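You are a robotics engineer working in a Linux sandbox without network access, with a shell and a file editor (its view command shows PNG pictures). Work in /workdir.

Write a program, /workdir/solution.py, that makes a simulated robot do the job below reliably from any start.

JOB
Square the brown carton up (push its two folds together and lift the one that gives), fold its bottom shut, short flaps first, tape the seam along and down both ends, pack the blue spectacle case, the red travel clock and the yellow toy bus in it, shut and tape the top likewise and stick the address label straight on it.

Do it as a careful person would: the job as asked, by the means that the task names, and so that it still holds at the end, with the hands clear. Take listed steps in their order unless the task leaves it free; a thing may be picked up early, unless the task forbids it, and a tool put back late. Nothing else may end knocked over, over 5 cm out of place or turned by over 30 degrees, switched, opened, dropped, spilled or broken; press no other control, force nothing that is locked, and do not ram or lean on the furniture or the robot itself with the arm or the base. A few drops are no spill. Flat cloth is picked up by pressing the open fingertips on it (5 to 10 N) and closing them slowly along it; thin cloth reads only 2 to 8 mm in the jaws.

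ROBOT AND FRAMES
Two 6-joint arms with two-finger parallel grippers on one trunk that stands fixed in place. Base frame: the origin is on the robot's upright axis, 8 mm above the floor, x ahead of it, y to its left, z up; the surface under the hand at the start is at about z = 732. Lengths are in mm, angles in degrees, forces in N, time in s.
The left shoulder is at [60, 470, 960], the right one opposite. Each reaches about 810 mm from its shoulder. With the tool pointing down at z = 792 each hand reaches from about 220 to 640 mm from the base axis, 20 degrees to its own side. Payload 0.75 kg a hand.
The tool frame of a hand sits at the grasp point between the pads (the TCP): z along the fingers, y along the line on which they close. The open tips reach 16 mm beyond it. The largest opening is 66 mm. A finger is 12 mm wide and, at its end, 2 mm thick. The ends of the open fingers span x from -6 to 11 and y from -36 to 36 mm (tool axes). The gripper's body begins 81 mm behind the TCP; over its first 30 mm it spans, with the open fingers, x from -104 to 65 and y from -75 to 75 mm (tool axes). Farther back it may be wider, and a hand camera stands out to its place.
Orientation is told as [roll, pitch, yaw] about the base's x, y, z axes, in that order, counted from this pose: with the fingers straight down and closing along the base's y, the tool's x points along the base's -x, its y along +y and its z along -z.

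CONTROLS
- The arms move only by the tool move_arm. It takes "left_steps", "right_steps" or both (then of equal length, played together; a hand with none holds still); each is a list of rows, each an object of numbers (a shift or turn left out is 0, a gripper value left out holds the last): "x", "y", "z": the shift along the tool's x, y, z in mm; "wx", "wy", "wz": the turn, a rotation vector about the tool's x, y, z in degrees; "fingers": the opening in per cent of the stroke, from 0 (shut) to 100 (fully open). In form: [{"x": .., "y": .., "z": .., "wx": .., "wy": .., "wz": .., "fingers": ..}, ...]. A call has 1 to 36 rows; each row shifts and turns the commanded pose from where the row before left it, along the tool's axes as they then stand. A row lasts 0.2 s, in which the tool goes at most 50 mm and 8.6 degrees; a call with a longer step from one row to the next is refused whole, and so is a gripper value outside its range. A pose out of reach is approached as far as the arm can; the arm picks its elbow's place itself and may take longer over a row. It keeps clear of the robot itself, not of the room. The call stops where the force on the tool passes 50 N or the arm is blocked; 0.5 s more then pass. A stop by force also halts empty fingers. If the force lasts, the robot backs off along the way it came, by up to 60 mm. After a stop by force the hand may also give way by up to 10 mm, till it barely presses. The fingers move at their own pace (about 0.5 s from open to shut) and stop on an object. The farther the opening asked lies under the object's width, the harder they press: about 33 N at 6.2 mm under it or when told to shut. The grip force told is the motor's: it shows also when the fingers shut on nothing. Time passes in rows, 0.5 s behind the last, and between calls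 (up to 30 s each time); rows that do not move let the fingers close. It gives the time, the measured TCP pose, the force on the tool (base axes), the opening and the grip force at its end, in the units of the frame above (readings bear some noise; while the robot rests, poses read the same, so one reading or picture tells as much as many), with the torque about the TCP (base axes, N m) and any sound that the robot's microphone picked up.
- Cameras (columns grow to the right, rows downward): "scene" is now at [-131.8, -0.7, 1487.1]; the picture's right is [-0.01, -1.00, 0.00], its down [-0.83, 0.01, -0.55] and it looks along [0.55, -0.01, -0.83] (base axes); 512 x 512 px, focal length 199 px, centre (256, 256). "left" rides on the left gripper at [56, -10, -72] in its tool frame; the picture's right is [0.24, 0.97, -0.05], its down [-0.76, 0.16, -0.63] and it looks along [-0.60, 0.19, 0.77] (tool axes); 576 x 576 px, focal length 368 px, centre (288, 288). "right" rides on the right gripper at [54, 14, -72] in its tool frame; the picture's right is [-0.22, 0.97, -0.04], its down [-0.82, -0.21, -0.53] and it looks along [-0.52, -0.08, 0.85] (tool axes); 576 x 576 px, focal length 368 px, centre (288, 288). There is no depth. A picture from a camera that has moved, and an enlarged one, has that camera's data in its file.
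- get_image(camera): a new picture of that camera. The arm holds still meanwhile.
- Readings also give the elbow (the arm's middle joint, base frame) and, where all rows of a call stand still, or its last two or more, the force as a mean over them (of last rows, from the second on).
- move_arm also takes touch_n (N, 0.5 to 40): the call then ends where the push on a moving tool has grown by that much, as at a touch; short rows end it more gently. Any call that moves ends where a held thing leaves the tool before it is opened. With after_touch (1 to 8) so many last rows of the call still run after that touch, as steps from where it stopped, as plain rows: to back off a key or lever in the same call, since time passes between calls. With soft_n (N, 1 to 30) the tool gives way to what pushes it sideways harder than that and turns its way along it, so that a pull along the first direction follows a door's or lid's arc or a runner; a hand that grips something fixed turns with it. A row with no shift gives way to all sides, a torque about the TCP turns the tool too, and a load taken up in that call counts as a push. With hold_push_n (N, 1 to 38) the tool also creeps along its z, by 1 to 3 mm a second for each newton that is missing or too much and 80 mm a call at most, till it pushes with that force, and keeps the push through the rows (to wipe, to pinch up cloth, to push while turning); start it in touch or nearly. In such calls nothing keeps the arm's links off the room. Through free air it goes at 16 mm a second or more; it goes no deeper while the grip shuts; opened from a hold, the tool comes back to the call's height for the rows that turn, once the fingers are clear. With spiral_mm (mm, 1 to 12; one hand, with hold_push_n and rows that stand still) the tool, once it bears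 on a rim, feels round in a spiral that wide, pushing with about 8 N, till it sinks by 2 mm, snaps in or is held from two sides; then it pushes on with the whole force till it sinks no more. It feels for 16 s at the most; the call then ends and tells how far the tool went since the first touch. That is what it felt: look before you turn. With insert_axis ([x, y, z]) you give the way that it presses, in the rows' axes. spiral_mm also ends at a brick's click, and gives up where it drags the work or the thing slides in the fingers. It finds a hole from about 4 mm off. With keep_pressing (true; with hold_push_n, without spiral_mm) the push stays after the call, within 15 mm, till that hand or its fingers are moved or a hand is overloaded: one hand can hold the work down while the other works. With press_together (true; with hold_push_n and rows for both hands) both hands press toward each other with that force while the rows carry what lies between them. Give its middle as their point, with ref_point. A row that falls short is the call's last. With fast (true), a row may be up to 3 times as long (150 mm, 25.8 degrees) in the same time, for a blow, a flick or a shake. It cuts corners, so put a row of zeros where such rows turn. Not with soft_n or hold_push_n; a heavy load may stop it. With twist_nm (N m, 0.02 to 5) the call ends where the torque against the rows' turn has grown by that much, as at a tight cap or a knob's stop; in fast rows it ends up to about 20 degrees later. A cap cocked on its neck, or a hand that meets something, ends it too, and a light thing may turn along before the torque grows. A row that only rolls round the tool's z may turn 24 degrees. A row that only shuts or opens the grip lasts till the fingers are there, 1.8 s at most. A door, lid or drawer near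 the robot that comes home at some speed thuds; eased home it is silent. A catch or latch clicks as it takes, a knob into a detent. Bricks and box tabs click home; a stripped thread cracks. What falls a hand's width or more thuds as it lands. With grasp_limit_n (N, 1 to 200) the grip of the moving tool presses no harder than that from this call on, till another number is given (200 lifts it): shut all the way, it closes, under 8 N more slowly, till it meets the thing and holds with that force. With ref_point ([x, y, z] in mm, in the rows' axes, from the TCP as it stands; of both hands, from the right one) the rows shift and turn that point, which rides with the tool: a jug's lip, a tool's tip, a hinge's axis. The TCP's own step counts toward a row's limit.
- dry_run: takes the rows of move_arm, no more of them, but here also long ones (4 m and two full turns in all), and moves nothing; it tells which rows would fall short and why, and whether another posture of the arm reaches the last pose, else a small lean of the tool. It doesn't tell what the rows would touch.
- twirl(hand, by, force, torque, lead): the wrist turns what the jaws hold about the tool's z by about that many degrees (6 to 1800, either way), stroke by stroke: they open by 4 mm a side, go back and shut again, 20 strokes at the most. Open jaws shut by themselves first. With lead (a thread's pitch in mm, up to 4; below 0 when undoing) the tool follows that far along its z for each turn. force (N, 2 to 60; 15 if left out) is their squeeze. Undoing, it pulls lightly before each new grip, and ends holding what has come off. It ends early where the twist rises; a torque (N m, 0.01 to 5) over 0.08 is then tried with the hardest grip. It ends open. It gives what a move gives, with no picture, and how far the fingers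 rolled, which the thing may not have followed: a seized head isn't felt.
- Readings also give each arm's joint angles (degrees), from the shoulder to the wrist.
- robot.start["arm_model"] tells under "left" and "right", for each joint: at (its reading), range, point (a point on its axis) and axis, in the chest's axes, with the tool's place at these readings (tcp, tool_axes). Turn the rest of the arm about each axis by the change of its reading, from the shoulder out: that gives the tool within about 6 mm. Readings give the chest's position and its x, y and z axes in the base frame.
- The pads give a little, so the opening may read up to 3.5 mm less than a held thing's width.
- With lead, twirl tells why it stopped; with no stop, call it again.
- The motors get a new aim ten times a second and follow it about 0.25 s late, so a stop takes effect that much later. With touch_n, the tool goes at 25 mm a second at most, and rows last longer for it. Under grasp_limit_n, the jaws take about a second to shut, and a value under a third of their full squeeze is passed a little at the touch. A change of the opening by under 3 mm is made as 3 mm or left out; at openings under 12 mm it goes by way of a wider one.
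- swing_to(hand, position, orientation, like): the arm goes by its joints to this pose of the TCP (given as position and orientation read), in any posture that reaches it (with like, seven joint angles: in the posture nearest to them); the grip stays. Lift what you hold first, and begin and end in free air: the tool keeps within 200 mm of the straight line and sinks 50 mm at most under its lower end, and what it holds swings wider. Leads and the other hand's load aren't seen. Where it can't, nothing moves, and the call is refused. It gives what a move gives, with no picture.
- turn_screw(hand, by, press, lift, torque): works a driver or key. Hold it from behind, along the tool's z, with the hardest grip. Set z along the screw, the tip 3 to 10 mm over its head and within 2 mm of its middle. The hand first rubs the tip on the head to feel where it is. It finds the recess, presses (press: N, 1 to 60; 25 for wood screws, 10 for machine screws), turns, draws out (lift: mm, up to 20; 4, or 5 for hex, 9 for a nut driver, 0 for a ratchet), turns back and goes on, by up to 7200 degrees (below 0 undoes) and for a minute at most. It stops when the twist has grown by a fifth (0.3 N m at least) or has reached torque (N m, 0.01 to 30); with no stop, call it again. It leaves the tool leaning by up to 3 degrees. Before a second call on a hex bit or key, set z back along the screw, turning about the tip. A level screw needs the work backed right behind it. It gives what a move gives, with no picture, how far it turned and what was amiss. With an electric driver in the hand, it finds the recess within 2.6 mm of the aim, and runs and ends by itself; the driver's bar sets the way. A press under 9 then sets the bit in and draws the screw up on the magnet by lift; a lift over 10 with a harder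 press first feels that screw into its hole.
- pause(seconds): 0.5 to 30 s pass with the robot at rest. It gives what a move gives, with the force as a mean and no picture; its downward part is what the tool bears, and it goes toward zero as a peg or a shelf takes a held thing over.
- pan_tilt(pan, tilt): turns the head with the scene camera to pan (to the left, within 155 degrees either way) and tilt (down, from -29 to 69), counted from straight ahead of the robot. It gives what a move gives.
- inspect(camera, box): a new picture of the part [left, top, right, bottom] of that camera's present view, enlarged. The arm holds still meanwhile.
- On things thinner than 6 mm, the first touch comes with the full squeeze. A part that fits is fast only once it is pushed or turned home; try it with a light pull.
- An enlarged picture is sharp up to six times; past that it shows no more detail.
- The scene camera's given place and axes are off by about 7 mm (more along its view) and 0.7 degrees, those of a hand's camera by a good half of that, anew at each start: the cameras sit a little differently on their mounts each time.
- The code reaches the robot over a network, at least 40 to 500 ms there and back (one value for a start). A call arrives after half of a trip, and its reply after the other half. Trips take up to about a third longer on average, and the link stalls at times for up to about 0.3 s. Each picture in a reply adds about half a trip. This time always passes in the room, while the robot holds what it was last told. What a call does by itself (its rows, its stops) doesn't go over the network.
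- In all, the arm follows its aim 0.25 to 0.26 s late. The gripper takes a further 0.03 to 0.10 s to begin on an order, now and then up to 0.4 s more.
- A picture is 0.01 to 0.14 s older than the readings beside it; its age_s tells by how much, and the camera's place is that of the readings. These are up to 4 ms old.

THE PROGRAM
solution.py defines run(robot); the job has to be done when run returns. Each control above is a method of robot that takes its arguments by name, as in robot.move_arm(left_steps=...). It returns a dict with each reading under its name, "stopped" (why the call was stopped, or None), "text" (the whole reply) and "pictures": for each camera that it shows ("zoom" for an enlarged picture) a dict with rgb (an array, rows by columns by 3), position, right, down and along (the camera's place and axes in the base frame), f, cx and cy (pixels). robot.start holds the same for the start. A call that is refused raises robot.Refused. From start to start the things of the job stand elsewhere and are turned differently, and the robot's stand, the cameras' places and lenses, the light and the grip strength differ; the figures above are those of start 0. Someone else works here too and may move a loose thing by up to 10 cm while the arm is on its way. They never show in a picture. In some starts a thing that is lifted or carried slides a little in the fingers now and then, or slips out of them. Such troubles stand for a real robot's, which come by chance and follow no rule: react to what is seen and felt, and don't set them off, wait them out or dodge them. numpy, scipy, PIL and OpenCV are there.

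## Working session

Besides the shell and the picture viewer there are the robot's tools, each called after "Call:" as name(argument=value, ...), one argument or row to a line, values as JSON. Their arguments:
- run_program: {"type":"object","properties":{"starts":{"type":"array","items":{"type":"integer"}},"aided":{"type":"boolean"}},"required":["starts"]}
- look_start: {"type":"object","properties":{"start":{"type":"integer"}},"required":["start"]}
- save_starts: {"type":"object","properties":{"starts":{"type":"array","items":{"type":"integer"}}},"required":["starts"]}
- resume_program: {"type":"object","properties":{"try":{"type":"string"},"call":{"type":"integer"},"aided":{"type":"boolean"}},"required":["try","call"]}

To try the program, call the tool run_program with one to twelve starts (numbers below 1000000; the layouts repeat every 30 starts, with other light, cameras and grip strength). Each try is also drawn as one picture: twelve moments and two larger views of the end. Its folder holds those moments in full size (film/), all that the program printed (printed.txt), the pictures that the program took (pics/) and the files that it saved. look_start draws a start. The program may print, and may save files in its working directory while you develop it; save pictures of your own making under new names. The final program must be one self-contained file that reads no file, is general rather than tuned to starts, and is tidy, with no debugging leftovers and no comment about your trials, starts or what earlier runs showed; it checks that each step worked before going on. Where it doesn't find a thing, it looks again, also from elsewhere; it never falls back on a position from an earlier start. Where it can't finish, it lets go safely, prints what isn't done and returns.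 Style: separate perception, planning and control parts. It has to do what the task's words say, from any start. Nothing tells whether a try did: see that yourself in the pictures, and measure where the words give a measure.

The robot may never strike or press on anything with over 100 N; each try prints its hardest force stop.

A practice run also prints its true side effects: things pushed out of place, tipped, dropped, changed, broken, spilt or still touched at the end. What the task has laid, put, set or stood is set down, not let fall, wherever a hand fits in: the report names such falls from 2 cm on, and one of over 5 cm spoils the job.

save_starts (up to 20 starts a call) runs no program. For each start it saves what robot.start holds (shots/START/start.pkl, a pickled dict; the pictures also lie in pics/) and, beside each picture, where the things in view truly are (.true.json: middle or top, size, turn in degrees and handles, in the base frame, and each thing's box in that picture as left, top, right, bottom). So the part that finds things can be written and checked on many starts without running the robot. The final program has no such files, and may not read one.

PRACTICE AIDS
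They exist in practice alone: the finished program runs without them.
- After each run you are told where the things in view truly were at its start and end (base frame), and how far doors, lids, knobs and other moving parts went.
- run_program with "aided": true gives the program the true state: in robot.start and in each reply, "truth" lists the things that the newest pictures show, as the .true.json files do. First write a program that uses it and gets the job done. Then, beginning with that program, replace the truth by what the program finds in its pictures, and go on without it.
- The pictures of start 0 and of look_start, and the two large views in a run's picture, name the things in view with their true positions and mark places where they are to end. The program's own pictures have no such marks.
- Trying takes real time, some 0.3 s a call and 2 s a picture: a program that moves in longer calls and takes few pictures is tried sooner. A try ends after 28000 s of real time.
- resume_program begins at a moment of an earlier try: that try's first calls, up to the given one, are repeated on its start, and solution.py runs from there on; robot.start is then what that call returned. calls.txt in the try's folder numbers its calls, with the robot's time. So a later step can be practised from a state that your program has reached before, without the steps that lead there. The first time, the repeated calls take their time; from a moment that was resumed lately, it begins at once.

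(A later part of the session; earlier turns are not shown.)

View /workdir/tmp/m.png

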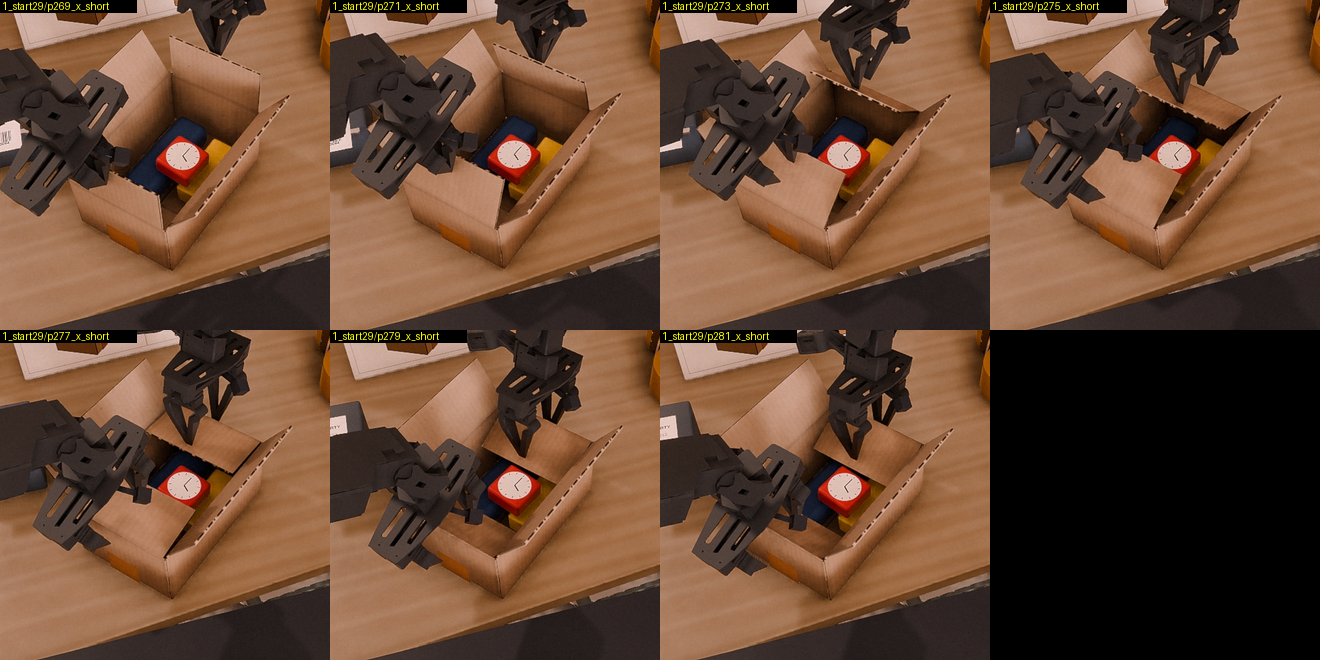

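```bash
cd /workdir/dev; python3 - <<'E'
from sub import *
sub('j','''    RADIUS = 48.0

''','')
sub('j','''        self.length = 2 * HALF_WALLS[k][0]
''','''        self.length, self.radius = (LENGTH, 46.0) if k in (FRONT, BACK) else (WIDTH, 37.0)
''')
sub('j','self.RADIUS','self.radius',0)
between('j','            span = WIDEST * closing','    return choose_ways(ways, boxes)\n','''            spots = flap.stroke((25, 50, 70, 90)) + [
                (flap.hinge.at((0, inside, height)), -down * UP) for inside, height, down in
                ((37, -PINCH_DEPTH, 6), (34, -PINCH_DEPTH, 6), (42, 0, 0), (42, 80, 0))]
            yield [Goal(tip_pose(spot - closing * width / 2 - 6 * axes[:, 0], axes), width, push)
                   for (spot, push), width in zip(spots, [0] * 6 + [30] + [WIDEST] * 5)]

''')
sub('m','''        self.read(reply)
        self.forget_command()
''','''        self.read(reply)
        self.forget_command()
        self.opening = self.width
''')
sub('m','''            row['fingers'] = float(np.clip(100 * width / WIDEST, 0, 100))
''','''            self.opening, row['fingers'] = width, float(np.clip(100 * width / WIDEST, 0, 100))
''')
between('m','                end = goal.pose or arm.aim','        return rows','''                end = goal._replace(pose=goal.pose or arm.aim)
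                legs.append((arm, Goal(arm.aim, arm.opening, arm.push), end))
                distance, angle = arm.command.gap(arm.command_for(end.pose, end.push, arm.moving))
                count = max(count, int(np.ceil(max(distance / step, angle / turn))))
            for share in np.arange(1, count + 1) / count:
                for arm, start, end in legs:
                    rows[arm.side].append(arm.next_row(*start.toward(end, share)))
''')
between('b','# Where a hand is to go','def as_goals','''

class Goal(namedtuple('Goal', 'pose width push', defaults=(None, None, NO_PUSH))):
    """Where a hand is to go (None: it stays), its opening (None: as it is) and the force that it is to exert there."""

    def toward(self, other, share):
        width = None if other.width is None else self.width + share * (other.width - self.width)
        return Goal(self.pose.toward(other.pose, share), width, self.push + share * (other.push - self.push))


''')
sub('z',"job.__dict__.update(d)\n","job.__dict__.update(d)\n        for a in job.arms.values(): a.__dict__.setdefault('opening',a.width)\n")
sub('f','''        for move in np.eye(8)[4:]:
            values = max(values + np.outer(steps(bend, 5), move), key=lambda trial: judge(trial, 0))
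''','''        for move, angle in zip(np.eye(8)[4:], guess.flaps):
            bends = [change for change in steps(bend, 4) if not change or -50 < angle + change < 104]
            values = max(values + np.outer(bends, move), key=lambda trial: judge(trial, 0))
''')
sub('q','bend=45)','bend=100)')
E
cat > t1.py <<'E'
from cp import *
from fitshow import load_fit
import time
for f in [g for n in (273,283,293,307) for g in glob.glob(f'../runs/060*/p{n}*.png')]+[g for n in (115,143) for g in glob.glob(f'../runs/056_start17/p{n}*.png')]+sorted(glob.glob('../runs/052*/p*carton.png'))[1::2]+glob.glob('../runs/058*/p185*.png'):
    p=load_pic(f); g,c,k=load_fit(f); e=Edges(p,g.middle); g=g._replace(flaps=np.minimum(g.flaps,90)); t=time.time()
    m=match_carton(e,g,119,32,10,100); print(f[-35:-19],f0(g.flaps),f0(m.flaps),f1(e.quality(m.lines(p))),round(time.time()-t,1))
E
python3 t1.py; cd ..; python3 build.py shut_top: '060*' pack
```

```text
060_start29/p273 [-35, 90, -36, 90] [-34, 24, -34, 92] [0.3, 3669.9] 2.1
060_start29/p283 [48, 90, 48, 90] [-8, 24, -9, 31] [0.3, 3492.2] 2.1
060_start29/p293 [48, 90, 48, 90] [-16, 85, -4, 87] [0.2, 3721.2] 2.0
060_start29/p307 [-8, 90, -8, 88] [-6, 80, -9, 92] [0.3, 3966.4] 2.2
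056_start17/p115 [-2, 90, -2, 90] [-1, 82, -3, 65] [0.3, 3488.6] 2.2
056_start17/p143 [-1, 90, -3, 90] [-2, 82, -2, 78] [0.3, 3420.3] 2.3
052_start29/p106 [0, 90, -2, 90] [1, 86, -3, 24] [0.3, 3756.1] 2.2
052_start29/p114 [50, 86, 50, 88] [45, 89, 47, 91] [0.3, 3297.2] 2.0
058_start29/p185 [-38, 2, -38, -1] [-35, 1, -36, 0] [0.3, 3789.6] 2.1
/workdir/runs/060_start29 ['#263']
```

Call:
resume_program(
  try="060_start29",
  call=263,
  aided=true,
)

```text
start 29: the program ran to its end; ended at 977 s after 90 calls; force stops 0; side effects: wj label is still touched; picture: runs/062_start29/film.png
truly, at the start (base frame, mm): brown carton middle [493.0, -97.0, 750.0], turned -91.0 degrees; blue spectacle case middle [300.0, 330.0, 767.0], turned -109.0 degrees; brown carton inside top [448.0, -97.0, 821.0], turned -91.0 degrees; red travel clock middle [663.0, 160.0, 760.0], turned -93.0 degrees; yellow toy bus middle [334.0, 182.0, 767.0], turned -160.0 degrees; address label middle [498.0, 134.0, 823.0], turned -90.0 degrees; brown carton front bottom flap middle [407.0, -96.0, 750.0], turned to 0.0 degrees (shut 90.0, open 0.0); brown carton left bottom flap middle [411.0, -61.0, 756.0], turned to 0.0 degrees (shut 90.0, open 0.0); brown carton back bottom flap middle [405.0, -236.0, 758.0], turned to 0.0 degrees (shut 90.0, open 0.0); label feeder middle [523.0, 134.0, 785.0], turned -90.0 degrees; brown carton left wall middle [493.0, -62.0, 756.0], turned to 2.0 degrees (shut 90.0, open 0.0); brown carton back wall middle [491.0, -237.0, 758.0], turned to 178.0 degrees (shut 90.0, open 0.0); brown carton left top flap middle [576.0, -63.0, 756.0], turned to 0.0 degrees (shut 90.0, open 0.0); brown carton front top flap middle [579.0, -98.0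, 750.0], turned to 0.0 degrees (shut 90.0, open 0.0); brown carton back top flap middle [578.0, -238.0, 758.0], turned to 0.0 degrees (shut 90.0, open 0.0); red tape gun middle [515.0, -452.0, 777.0], turned 31.0 degrees
truly, at the end (base frame, mm): brown carton middle [378.0, 33.0, 800.0], turned -36.0 degrees; address label middle [264.0, 442.0, 993.0], turned 180.0 degrees
truly, parts that move: brown carton front bottom flap turns from 90 (shut) to 0 (open) degrees: 0 at the start, 0 to 90.1 on the way, 90 at the end; brown carton left bottom flap turns from 90 (shut) to 0 (open) degrees: 0 at the start, 0 to 89.9 on the way, 89.8 at the end; brown carton back bottom flap turns from 90 (shut) to 0 (open) degrees: 0 at the start, 0 to 90.2 on the way, 90 at the end; brown carton left wall turns from 90 (shut) to 0 (open) degrees: 2 at the start, 2 to 89.4 on the way, 89.4 at the end; brown carton back wall turns from 90 (shut) to 0 (open) degrees: 178 at the start, 90.6 to 178 on the way, 90.6 at the end; brown carton left top flap turns from 90 (shut) to 0 (open) degrees: 0 at the start, 0 to 158 on the way, 90 at the end; brown carton front top flap turns from 90 (shut) to 0 (open) degrees: 0 at the start, -33.4 to 90.2 on the way, 90.2 at the end; brown carton back top flap turns from 90 (shut) to 0 (open) degrees: 0 at the start, -33.8 to 90.2 on the way, 90.1 at the end
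Once more, since the short flaps do not stay down.
```

```bash
cd /workdir; bash dev/l.sh '062*' | sed 's/ [a-z]bf=[-0-9]*//g; s/ [a-z]w=[0-9]*//g' | grep -v 'set_down\|release\|withdraw\|^tape'; cd dev; python3 mont.py 3 430 $(ls ../runs/062*/p*.png | tail -5) ../runs/062*/film/11*
```

```text
## 062_start29
#266 t=685 view btf=-34 ftf=-33 [426,-38,800] -48 90
  carton q=0.31 len=3067 [324,-138,801] yaw -48.3 corner 91.8 [-35,1,-36,0]
#267 bend_flaps L [315,-11,814] sf[-1,2,-1] F[3,-4,3] w66 R [444,-159,812] sf[5,-6,1] F[-1,1,2] w66
#268 bend_flaps L [315,-11,814] sf[-1,2,-1] F[3,-5,2] w20 R [441,-157,811] sf[9,-7,2] F[-3,2,4] w32
#269 bend_flaps L [315,-11,814] sf[-1,2,-1] F[0,0,1] w66 R [445,-163,810] sf[4,-1,3] F[-2,0,1] w66
#270 bend_flaps L [319,-16,920] sf[0,1,0] F[0,0,-1] w66 R [443,-157,922] sf[0,-2,-3] F[0,1,-1] w66
#273 t=710 view  [427,-42,800] -49 90
  carton q=0.35 len=3719 [323,-139,801] yaw -49.7 corner 91.5 [-23,77,-35,87]
PRINT Once more,since the short flaps do not stay down.
#276 t=722 view btf=-34 ftf=-33 ltf=84 rtf=76 [427,-42,800] -49 90
  carton q=0.33 len=3086 [323,-139,801] yaw -49.7 corner 91.5 [-23,77,-35,87]
#277 bend_flaps L [314,-9,810] sf[0,0,3] F[2,-3,2] w66 R [446,-164,812] sf[2,-2,1] F[-1,0,2] w66
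#278 bend_flaps L [314,-10,809] sf[0,1,3] F[4,-4,-1] w20 R [440,-158,812] sf[8,-7,1] F[-3,2,4] w31
#279 bend_flaps L [315,-10,810] sf[0,1,3] F[-1,0,1] w66 R [445,-164,812] sf[3,-2,1] F[-1,1,2] w66
#280 bend_flaps L [319,-16,921] sf[0,1,-2] F[0,0,-1] w66 R [443,-158,922] sf[0,-2,-3] F[0,0,-1] w66
#283 t=746 view  [427,-42,800] -50 90
  carton q=0.34 len=3744 [323,-139,801] yaw -49.9 corner 91.8 [-23,82,-35,94]
#286 t=759 view btf=-34 ftf=-33 ltf=90 rtf=79 [427,-42,800] -50 90
  carton q=0.36 len=3384 [323,-139,801] yaw -49.9 corner 91.8 [-23,82,-35,94]
#287 bend_flaps L [407,-69,855] sf[-12,-7,0] F[4,0,7] w0 R [357,-105,861] sf[1,-2,-6] F[0,1,9] w0
#288 bend_flaps L [423,-54,940] sf[-1,1,-1] F[0,-1,-1] w0 R [329,-129,940] sf[1,-1,-1] F[2,2,0] w0
#291 t=781 view  [427,-33,800] -44 90
  carton q=0.28 len=2716 [330,-137,801] yaw -44.6 corner 91 [39,86,47,91]
== shut_top done #291 t=781
#292 t=781 view finder<look_for  [427,-33,800] -44 90
#294 t=790 view finder<is_gone btf=40 ftf=46 rtf=86 [427,-33,800] -44 90
there 0.5 941
#295 straddle R [497,-482,768] sf[1,-2,-3] F[-1,0,2] w54
#296 grasp R [499,-482,768] sf[0,-2,-3] F[-1,-2,4] w22
#297 take_gun R [501,-480,868] sf[-2,-4,-3] F[0,0,-6] w22
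#300 t=807 view look_at_gun<<lambda> btf=40 ftf=46 ltf=90 rtf=86 [427,-33,800] -44 90
gun [4,1,-2,-0.8,2,0] 1.02 (0.43787569347994004,673.8316809797558)
#302 t=813 view btf=40 ftf=46 ltf=90 rtf=86 [427,-33,800] -44 90
  carton q=0.27 len=2153 [330,-137,801] yaw -44.6 corner 91 [39,86,47,91]
#304 hold_down L [344,-53,857] sf[3,0,-2] F[0,2,13] w64
#305 tape_seam R [511,-198,972] sf[0,-2,-1] F[2,2,-4] w22
#306 !! move_arm  ['heard: rip']
#306 roll_along R [507,-193,999] sf[0,-3,-2] F[5,-3,-6] w22
#307 !! move_arm  ['heard: rip']
#307 roll_along R [504,-187,1030] sf[3,-9,-11] F[4,-1,-2] w22
#308 !! move_arm  ['heard: rip']
#308 roll_along R [452,-145,1039] sf[0,3,8] F[3,0,2] w22
#309 !! move_arm  ['heard: rip']
#309 roll_along R [418,-111,1039] sf[0,2,8] F[1,0,2] w22
#310 tape_seam L [347,-56,886] sf[1,3,-2] F[0,1,-1] w66
#312 hold_down L [397,-31,852] sf[3,-4,2] F[0,4,16] w0
#313 !! move_arm  ['heard: rip,rip']
#313 roll_along R [355,-51,1040] sf[1,4,9] F[-1,-3,1] w22
#314 !! move_arm  ['heard: rip,rip']
#314 roll_along R [288,17,1034] sf[1,3,8] F[-1,-3,0] w22
#315 !! move_arm  ['heard: rip,rip,snap']
#315 roll_along R [239,73,954] sf[-5,0,-1] F[-2,3,-3] w22
#316 !! move_arm  ['heard: rip,snap']
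#316 tape_seam R [269,40,1100] sf[0,-1,0] F[-1,2,-4] w22
#317 tape_seam L [402,-36,886] sf[-2,1,-2] F[0,0,-2] w0
#320 t=870 view look_at_gun<<lambda> btf=90 ftf=90 ltf=90 rtf=90 [426,-30,800] -45 90
gun [2.2,0.4,0,-0.3,1.7,0] 1.02 (0.41925354868383674,684.1062309713179)
#321 t=870 view btf=90 ftf=90 ltf=90 rtf=90 [426,-30,800] -45 90
  carton q=0.33 len=1270 [325,-131,801] yaw -45.1 corner 89.2 [90,90,90,90]
#322 t=870 view colours_in<seam_is_taped btf=90 ftf=90 ltf=90 rtf=90 [426,-30,800] -45 90
#332 t=898 view finder<look_for  [426,-30,800] -45 90
== tape_top done #332 t=898
#333 t=898 view  [426,-30,800] -45 90
  carton q=0.32 len=1267 [325,-131,801] yaw -45.3 corner 89.2 [90,90,90,90]
#334 t=898 view finder<look_for  [426,-30,800] -45 90
#337 take_label L [461,133,820] sf[1,-1,1] F[-1,2,1] w30
#338 take_label L [463,132,830] sf[-1,1,-9] F[-10,8,14] w0
#339 take_label L [441,134,895] sf[1,0,2] F[1,-1,-2] w0
== take_label done #339 t=921
#341 stick_label L [363,-41,862] sf[-1,2,-5] F[-1,1,4] w0
#343 wipe R [391,-66,865] sf[0,-1,-2] F[1,1,1] w36
#344 wipe R [378,-58,853] sf[2,1,1] F[0,1,0] w36
#345 stick_label L [363,-41,861] sf[-1,2,-5] F[0,0,0] w10
#346 stick_label L [313,11,926] sf[0,0,1] F[1,-1,-2] w8
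#347 wipe R [393,-69,852] sf[-2,2,2] F[3,0,4] w36
#348 wipe R [391,-65,919] sf[0,-2,-4] F[0,0,-2] w36
#352 t=975 view  [378,33,800] -36 90
  carton q=0.30 len=1291 [293,-83,801] yaw -36 corner 88.5 [90,90,90,90]
#353 t=975 view look_at_label<stick_label  [378,33,800] -36 90
label None
== stick_label done #353 t=975
```

View /workdir/tmp/m.png

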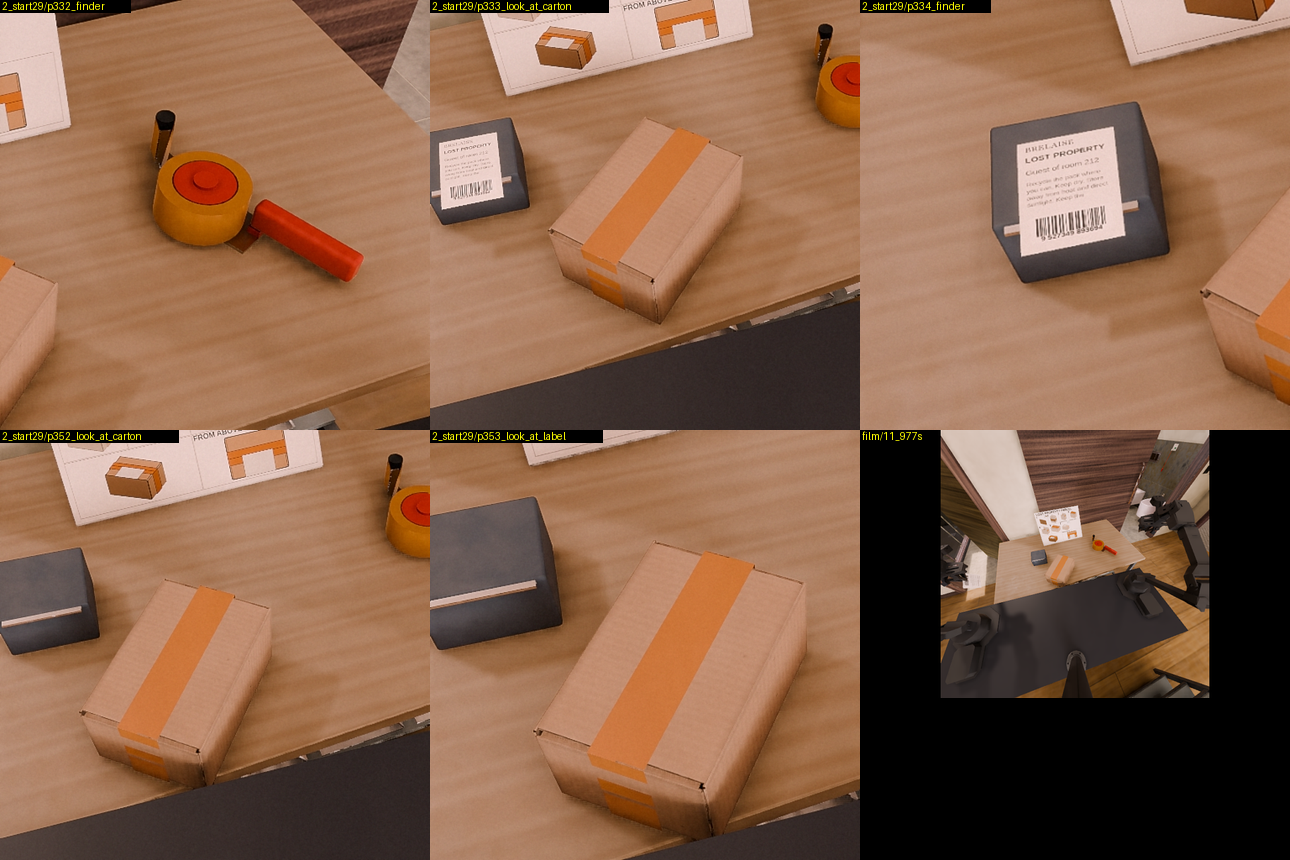

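```bash
cd /workdir && wc -l src/*.py && ls runs | tail -5
```

```text
   158 src/a_geom.py
   172 src/b_robot.py
   170 src/c_picture.py
   150 src/d_match.py
   138 src/e_things.py
   128 src/f_carton.py
   163 src/g_scene.py
   126 src/h_plan.py
   212 src/i_plan_steps.py
   248 src/j_plan_flaps.py
    83 src/k_plan_pack.py
   165 src/m_control.py
   257 src/n_hands.py
   114 src/p_job.py
   121 src/q_job.py
   192 src/r_job.py
    17 src/y_main.py
    86 src/z_dev.py
  2700 total
058_start29
059_start29
060_start29
061_start29
062_start29
```

```bash
cd /workdir && cat src/r_job.py
```

```text
class Taping(Folding):
    """Taping the seam with the gun in the right hand, while the left holds the carton."""

    gun_home = None     # where the gun lay when it was taken
    gun_grasps = ()     # the tool's pose in the gun's frame: as last seen, and as it was at first

    def take_gun(self, grasp):
        gun = self.scene.things[GUN]
        self.straddle('right', GUN, gun.pose @ grasp, 54)
        self.grasp('right', GUN, gun_load(grasp), 26)
        self.gun_home, self.gun_grasps = self.gun_home or gun, [grasp, grasp]
        self.shift({'right': 100 * UP}, step=20)
        self.check_hold('right')

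    def lay_gun(self, place):
        """Put the gun down; False if the hand cannot get there."""
        grasp = best_of(self.gun_grasps, lambda grasp: 3 * gun_slack(self.scene, place, grasp)).option
        if grasp:
            self.travel('right', (place @ grasp).shifted(50 * UP))
            self.set_down('right', place @ grasp, 11)
            self.release('right', 54)
            self.scene.things[GUN] = self.scene.things[GUN]._replace(pose=place)
            self.withdraw('right', 70)
        return bool(grasp)

    def move_gun(self, place):
        grasp = place and plan_gun_grasp(self.scene, [self.scene.things[GUN].pose, place], (20, 10, 0, 30, -10)).option
        if not grasp:
            raise Trouble('the tape gun is out of reach')
        self.take_gun(grasp)
        self.lay_gun(place)

    @persistent
    def wield_gun(self):
        """Hold the gun upright beside the carton and see how it sits in the jaws."""
        arm = self.arms['right']
        if 'right' not in self.held:
            grasp = plan_gun_grasp(self.scene, [self.find(GUN).pose], GUN_LEANS).option
            if not grasp:
                self.move_gun(plan_gun_rest(self.scene).option)
                raise Mishap('the tape gun had to be laid ready')
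            self.take_gun(grasp)
        grasp = self.gun_grasps[0]
        self.travel('right', BESIDE_RIGHT_END.goal(self.scene.carton, grasp).pose)
        gun = self.from_elsewhere(lambda: self.scene.look_at_gun(arm.pose @ grasp.inverse()))
        if not gun:
            raise Trouble('the tape gun is not to be seen in the hand')
        self.gun_grasps[0] = grasp = gun.inverse() @ arm.pose
        arm.load = gun_load(grasp)
        if taping_slack(self.scene.carton, self.scene.boxes(), grasp) <= 0:
            self.put_gun_down()
            raise Mishap('the tape gun has turned in the jaws')

    def put_gun_down(self):
        if 'right' in self.held and not self.lay_gun(self.gun_home.pose):
            rest = plan_gun_rest(self.scene).option
            if not (rest and self.lay_gun(rest)):
                raise Trouble('there is no place for the tape gun')

    @persistent
    def put_gun_back(self):
        self.put_gun_down()
        gun, home = self.find(GUN), self.gun_home
        if norm(gun.middle - home.middle) > 20 or gun.pose.gap(home.pose)[1] > 10:
            self.move_gun(home.pose)
            raise Mishap('the tape gun was not at its place')
        self.gun_home = None

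    def hold_down(self, planner):
        """Press on the long flaps with the left hand till they lie flat."""
        above, down = planner(self.scene.carton, self.scene.boxes()).option
        self.travel('left', above.pose, above.width)
        for more in (0, 6, 12):
            self.rig.move(step=8, rest=1, left=down._replace(push=down.push - more * UP))
            if abs(self.arms['left'].shortfall[2]) < 6:
                return
        raise Mishap('the long flaps do not lie flat')

    def roll_along(self, stretches):
        """Press the roller along each stretch; go over it again, and harder, if no tape is heard to come off."""
        carton, grasp = self.scene.carton, self.gun_grasps[0]
        for stretch in stretches:
            for force, tracks in ((6, stretch), (8, stretch[-2:])):
                self.rig.heard.clear()
                rolled = self.rig.move(step=8, turn=3, right=[track.goal(carton, grasp, force) for track in tracks])
                self.check_hold('right')
                if not rolled or norm(self.arms['right'].shortfall) > 22:
                    raise Mishap('the roller has left its way')
                if 'rip' in self.rig.heard:
                    break

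    @persistent
    def tape_seam(self):
        if least(functools.partial(closing_slacks, self.scene, boxes=self.scene.boxes()))(self.scene.carton) <= 0:
            self.put_gun_down()
        carton = self.settle(closing_slacks)
        self.wield_gun()
        self.travel('left', *plan_seam_hold(carton, self.scene.boxes()).option[0][:2])
        self.check_unmoved(self.find_carton(carton, ['left'], shear=0).base, carton.base)
        self.scene.carton, grasp = carton, self.gun_grasps[0]
        self.hold_down(plan_seam_hold)
        self.rig.move(step=12, right=[UP_AND_OVER[0][0].goal(carton, grasp, off=off) for off in (25, 5)])
        self.roll_along(UP_AND_OVER)
        self.scene.carton = carton = carton._replace(flaps=np.full(4, 90.0))
        self.shift({'left': 30 * UP}, step=10)
        self.hold_down(plan_side_hold)
        self.roll_along(ON_AND_DOWN)
        self.rig.move(step=10, right=[track.goal(carton, grasp) for track in AWAY])
        self.shift({'left': 30 * UP}, step=10)
        self.park('left')
        self.wield_gun()
        self.find_carton(carton, ['left'])
        if not self.scene.seam_is_taped():
            raise Mishap('the tape has gaps')


class Packing(Taping):
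    """Putting the items in, and the label on."""

    @persistent
    def pack_item(self, kind):
        scene = self.scene
        if self.scene.is_packed(kind):
            scene.taken.add(kind)
            return
        self.settle(filling_slacks)
        plan = plan_packing(scene, self.find(kind))
        if not plan:
            self.put_aside(kind)
            raise Mishap(f'the {kind.name} had to be laid ready')
        thing, lean = plan.option
        grasp = item_grasp(thing, lean)
        self.pick_up(thing, grasp)
        for _ in range(3):
            planned = scene.carton
            if packing_slack(planned, scene.fixtures(), thing, lean) <= 0:
                self.put_down(thing, thing.pose, grasp)
                raise Mishap('the carton has been moved out of reach')
            self.travel('left', (packed_pose(planned, thing, lean) @ grasp).shifted(195 * UP))
            if self.find_carton(planned, shear=0).base.gap(planned.base)[0] < 10 and not self.stood_back:
                break
        tool = packed_pose(planned, thing, lean) @ grasp
        self.rig.move(step=12, left=tool.shifted(30 * UP))
        self.check_hold('left')
        self.set_down('left', tool, 16)
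        self.release('left', min(self.arms['left'].width + 11, WIDEST))
        self.rig.move(step=10, left=[tool @ upright(0, 0, -35, 0), tool.shifted(190 * UP)])
        self.look_over(planned)
        if not scene.is_packed(kind):
            raise Mishap(f'the {kind.name} is not in the carton')
        scene.taken.add(kind)

    def pack(self):
        for kind in ITEMS:
            self.pack_item(kind)

    def wipe(self, carton, axes, places, height=0.0):
        """Lead the right fingertips along the label, pressing on it unless they are to be above it."""
        push = NO_PUSH if height else -7 * UP
        spots = [carton.rim.at(LABEL_PLACE + (x, 0, height)) for x in places]
        self.rig.move(step=8, right=[Goal(tip_pose(spot, axes), 36, push) for spot in spots])

    @persistent
    def take_label(self):
        self.look_over(self.scene.carton)
        self.find(LABEL)
        carton = self.settle(labelling_slacks)
        near, before, pinch, *lifted = plan_label(self.scene, carton, self.scene.boxes()).option[0]
        self.travel('left', near, 30)
        self.rig.move(step=6, left=[before, pinch])
        self.rig.grip(left=0)
        self.rig.move(step=6, left=lifted)

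    def stick_label(self):
        carton, boxes = self.scene.carton, self.scene.boxes()
        above, *arc = plan_label(self.scene, carton, boxes).option[1]
        axes = plan_wiping(carton, boxes).option
        self.arms['left'].load = Load([Box(upright(0, 0, 0, 0), vec(-45, -30, 0), vec(45, 30, 115))], 0.0, TIP, TIP)
        self.travel('left', above)
        self.arms['left'].load = NO_LOAD
        self.rig.move(step=5, left=arc)
        self.travel('right', tip_pose(carton.rim.at(LABEL_PLACE + (25, 0, 50)), axes), 36)
        self.wipe(carton, axes, [0], 8)
        self.wipe(carton, axes, (0, 48, -15))
        self.rig.grip(left=9)
        self.rig.move(step=6, left=[arc[-1].shifted(carton.base.R @ shift) for shift in ((-30, 0, 4), (-50, 0, 20), (-70, 0, 70))])
        self.wipe(carton, axes, (-52, 52, 0))
        self.wipe(carton, axes, [0], 60)
        carton = self.look_over(carton)
        self.scene.look_at_label(carton.rim @ Pose(LABEL_PLACE, np.eye(3)))
```

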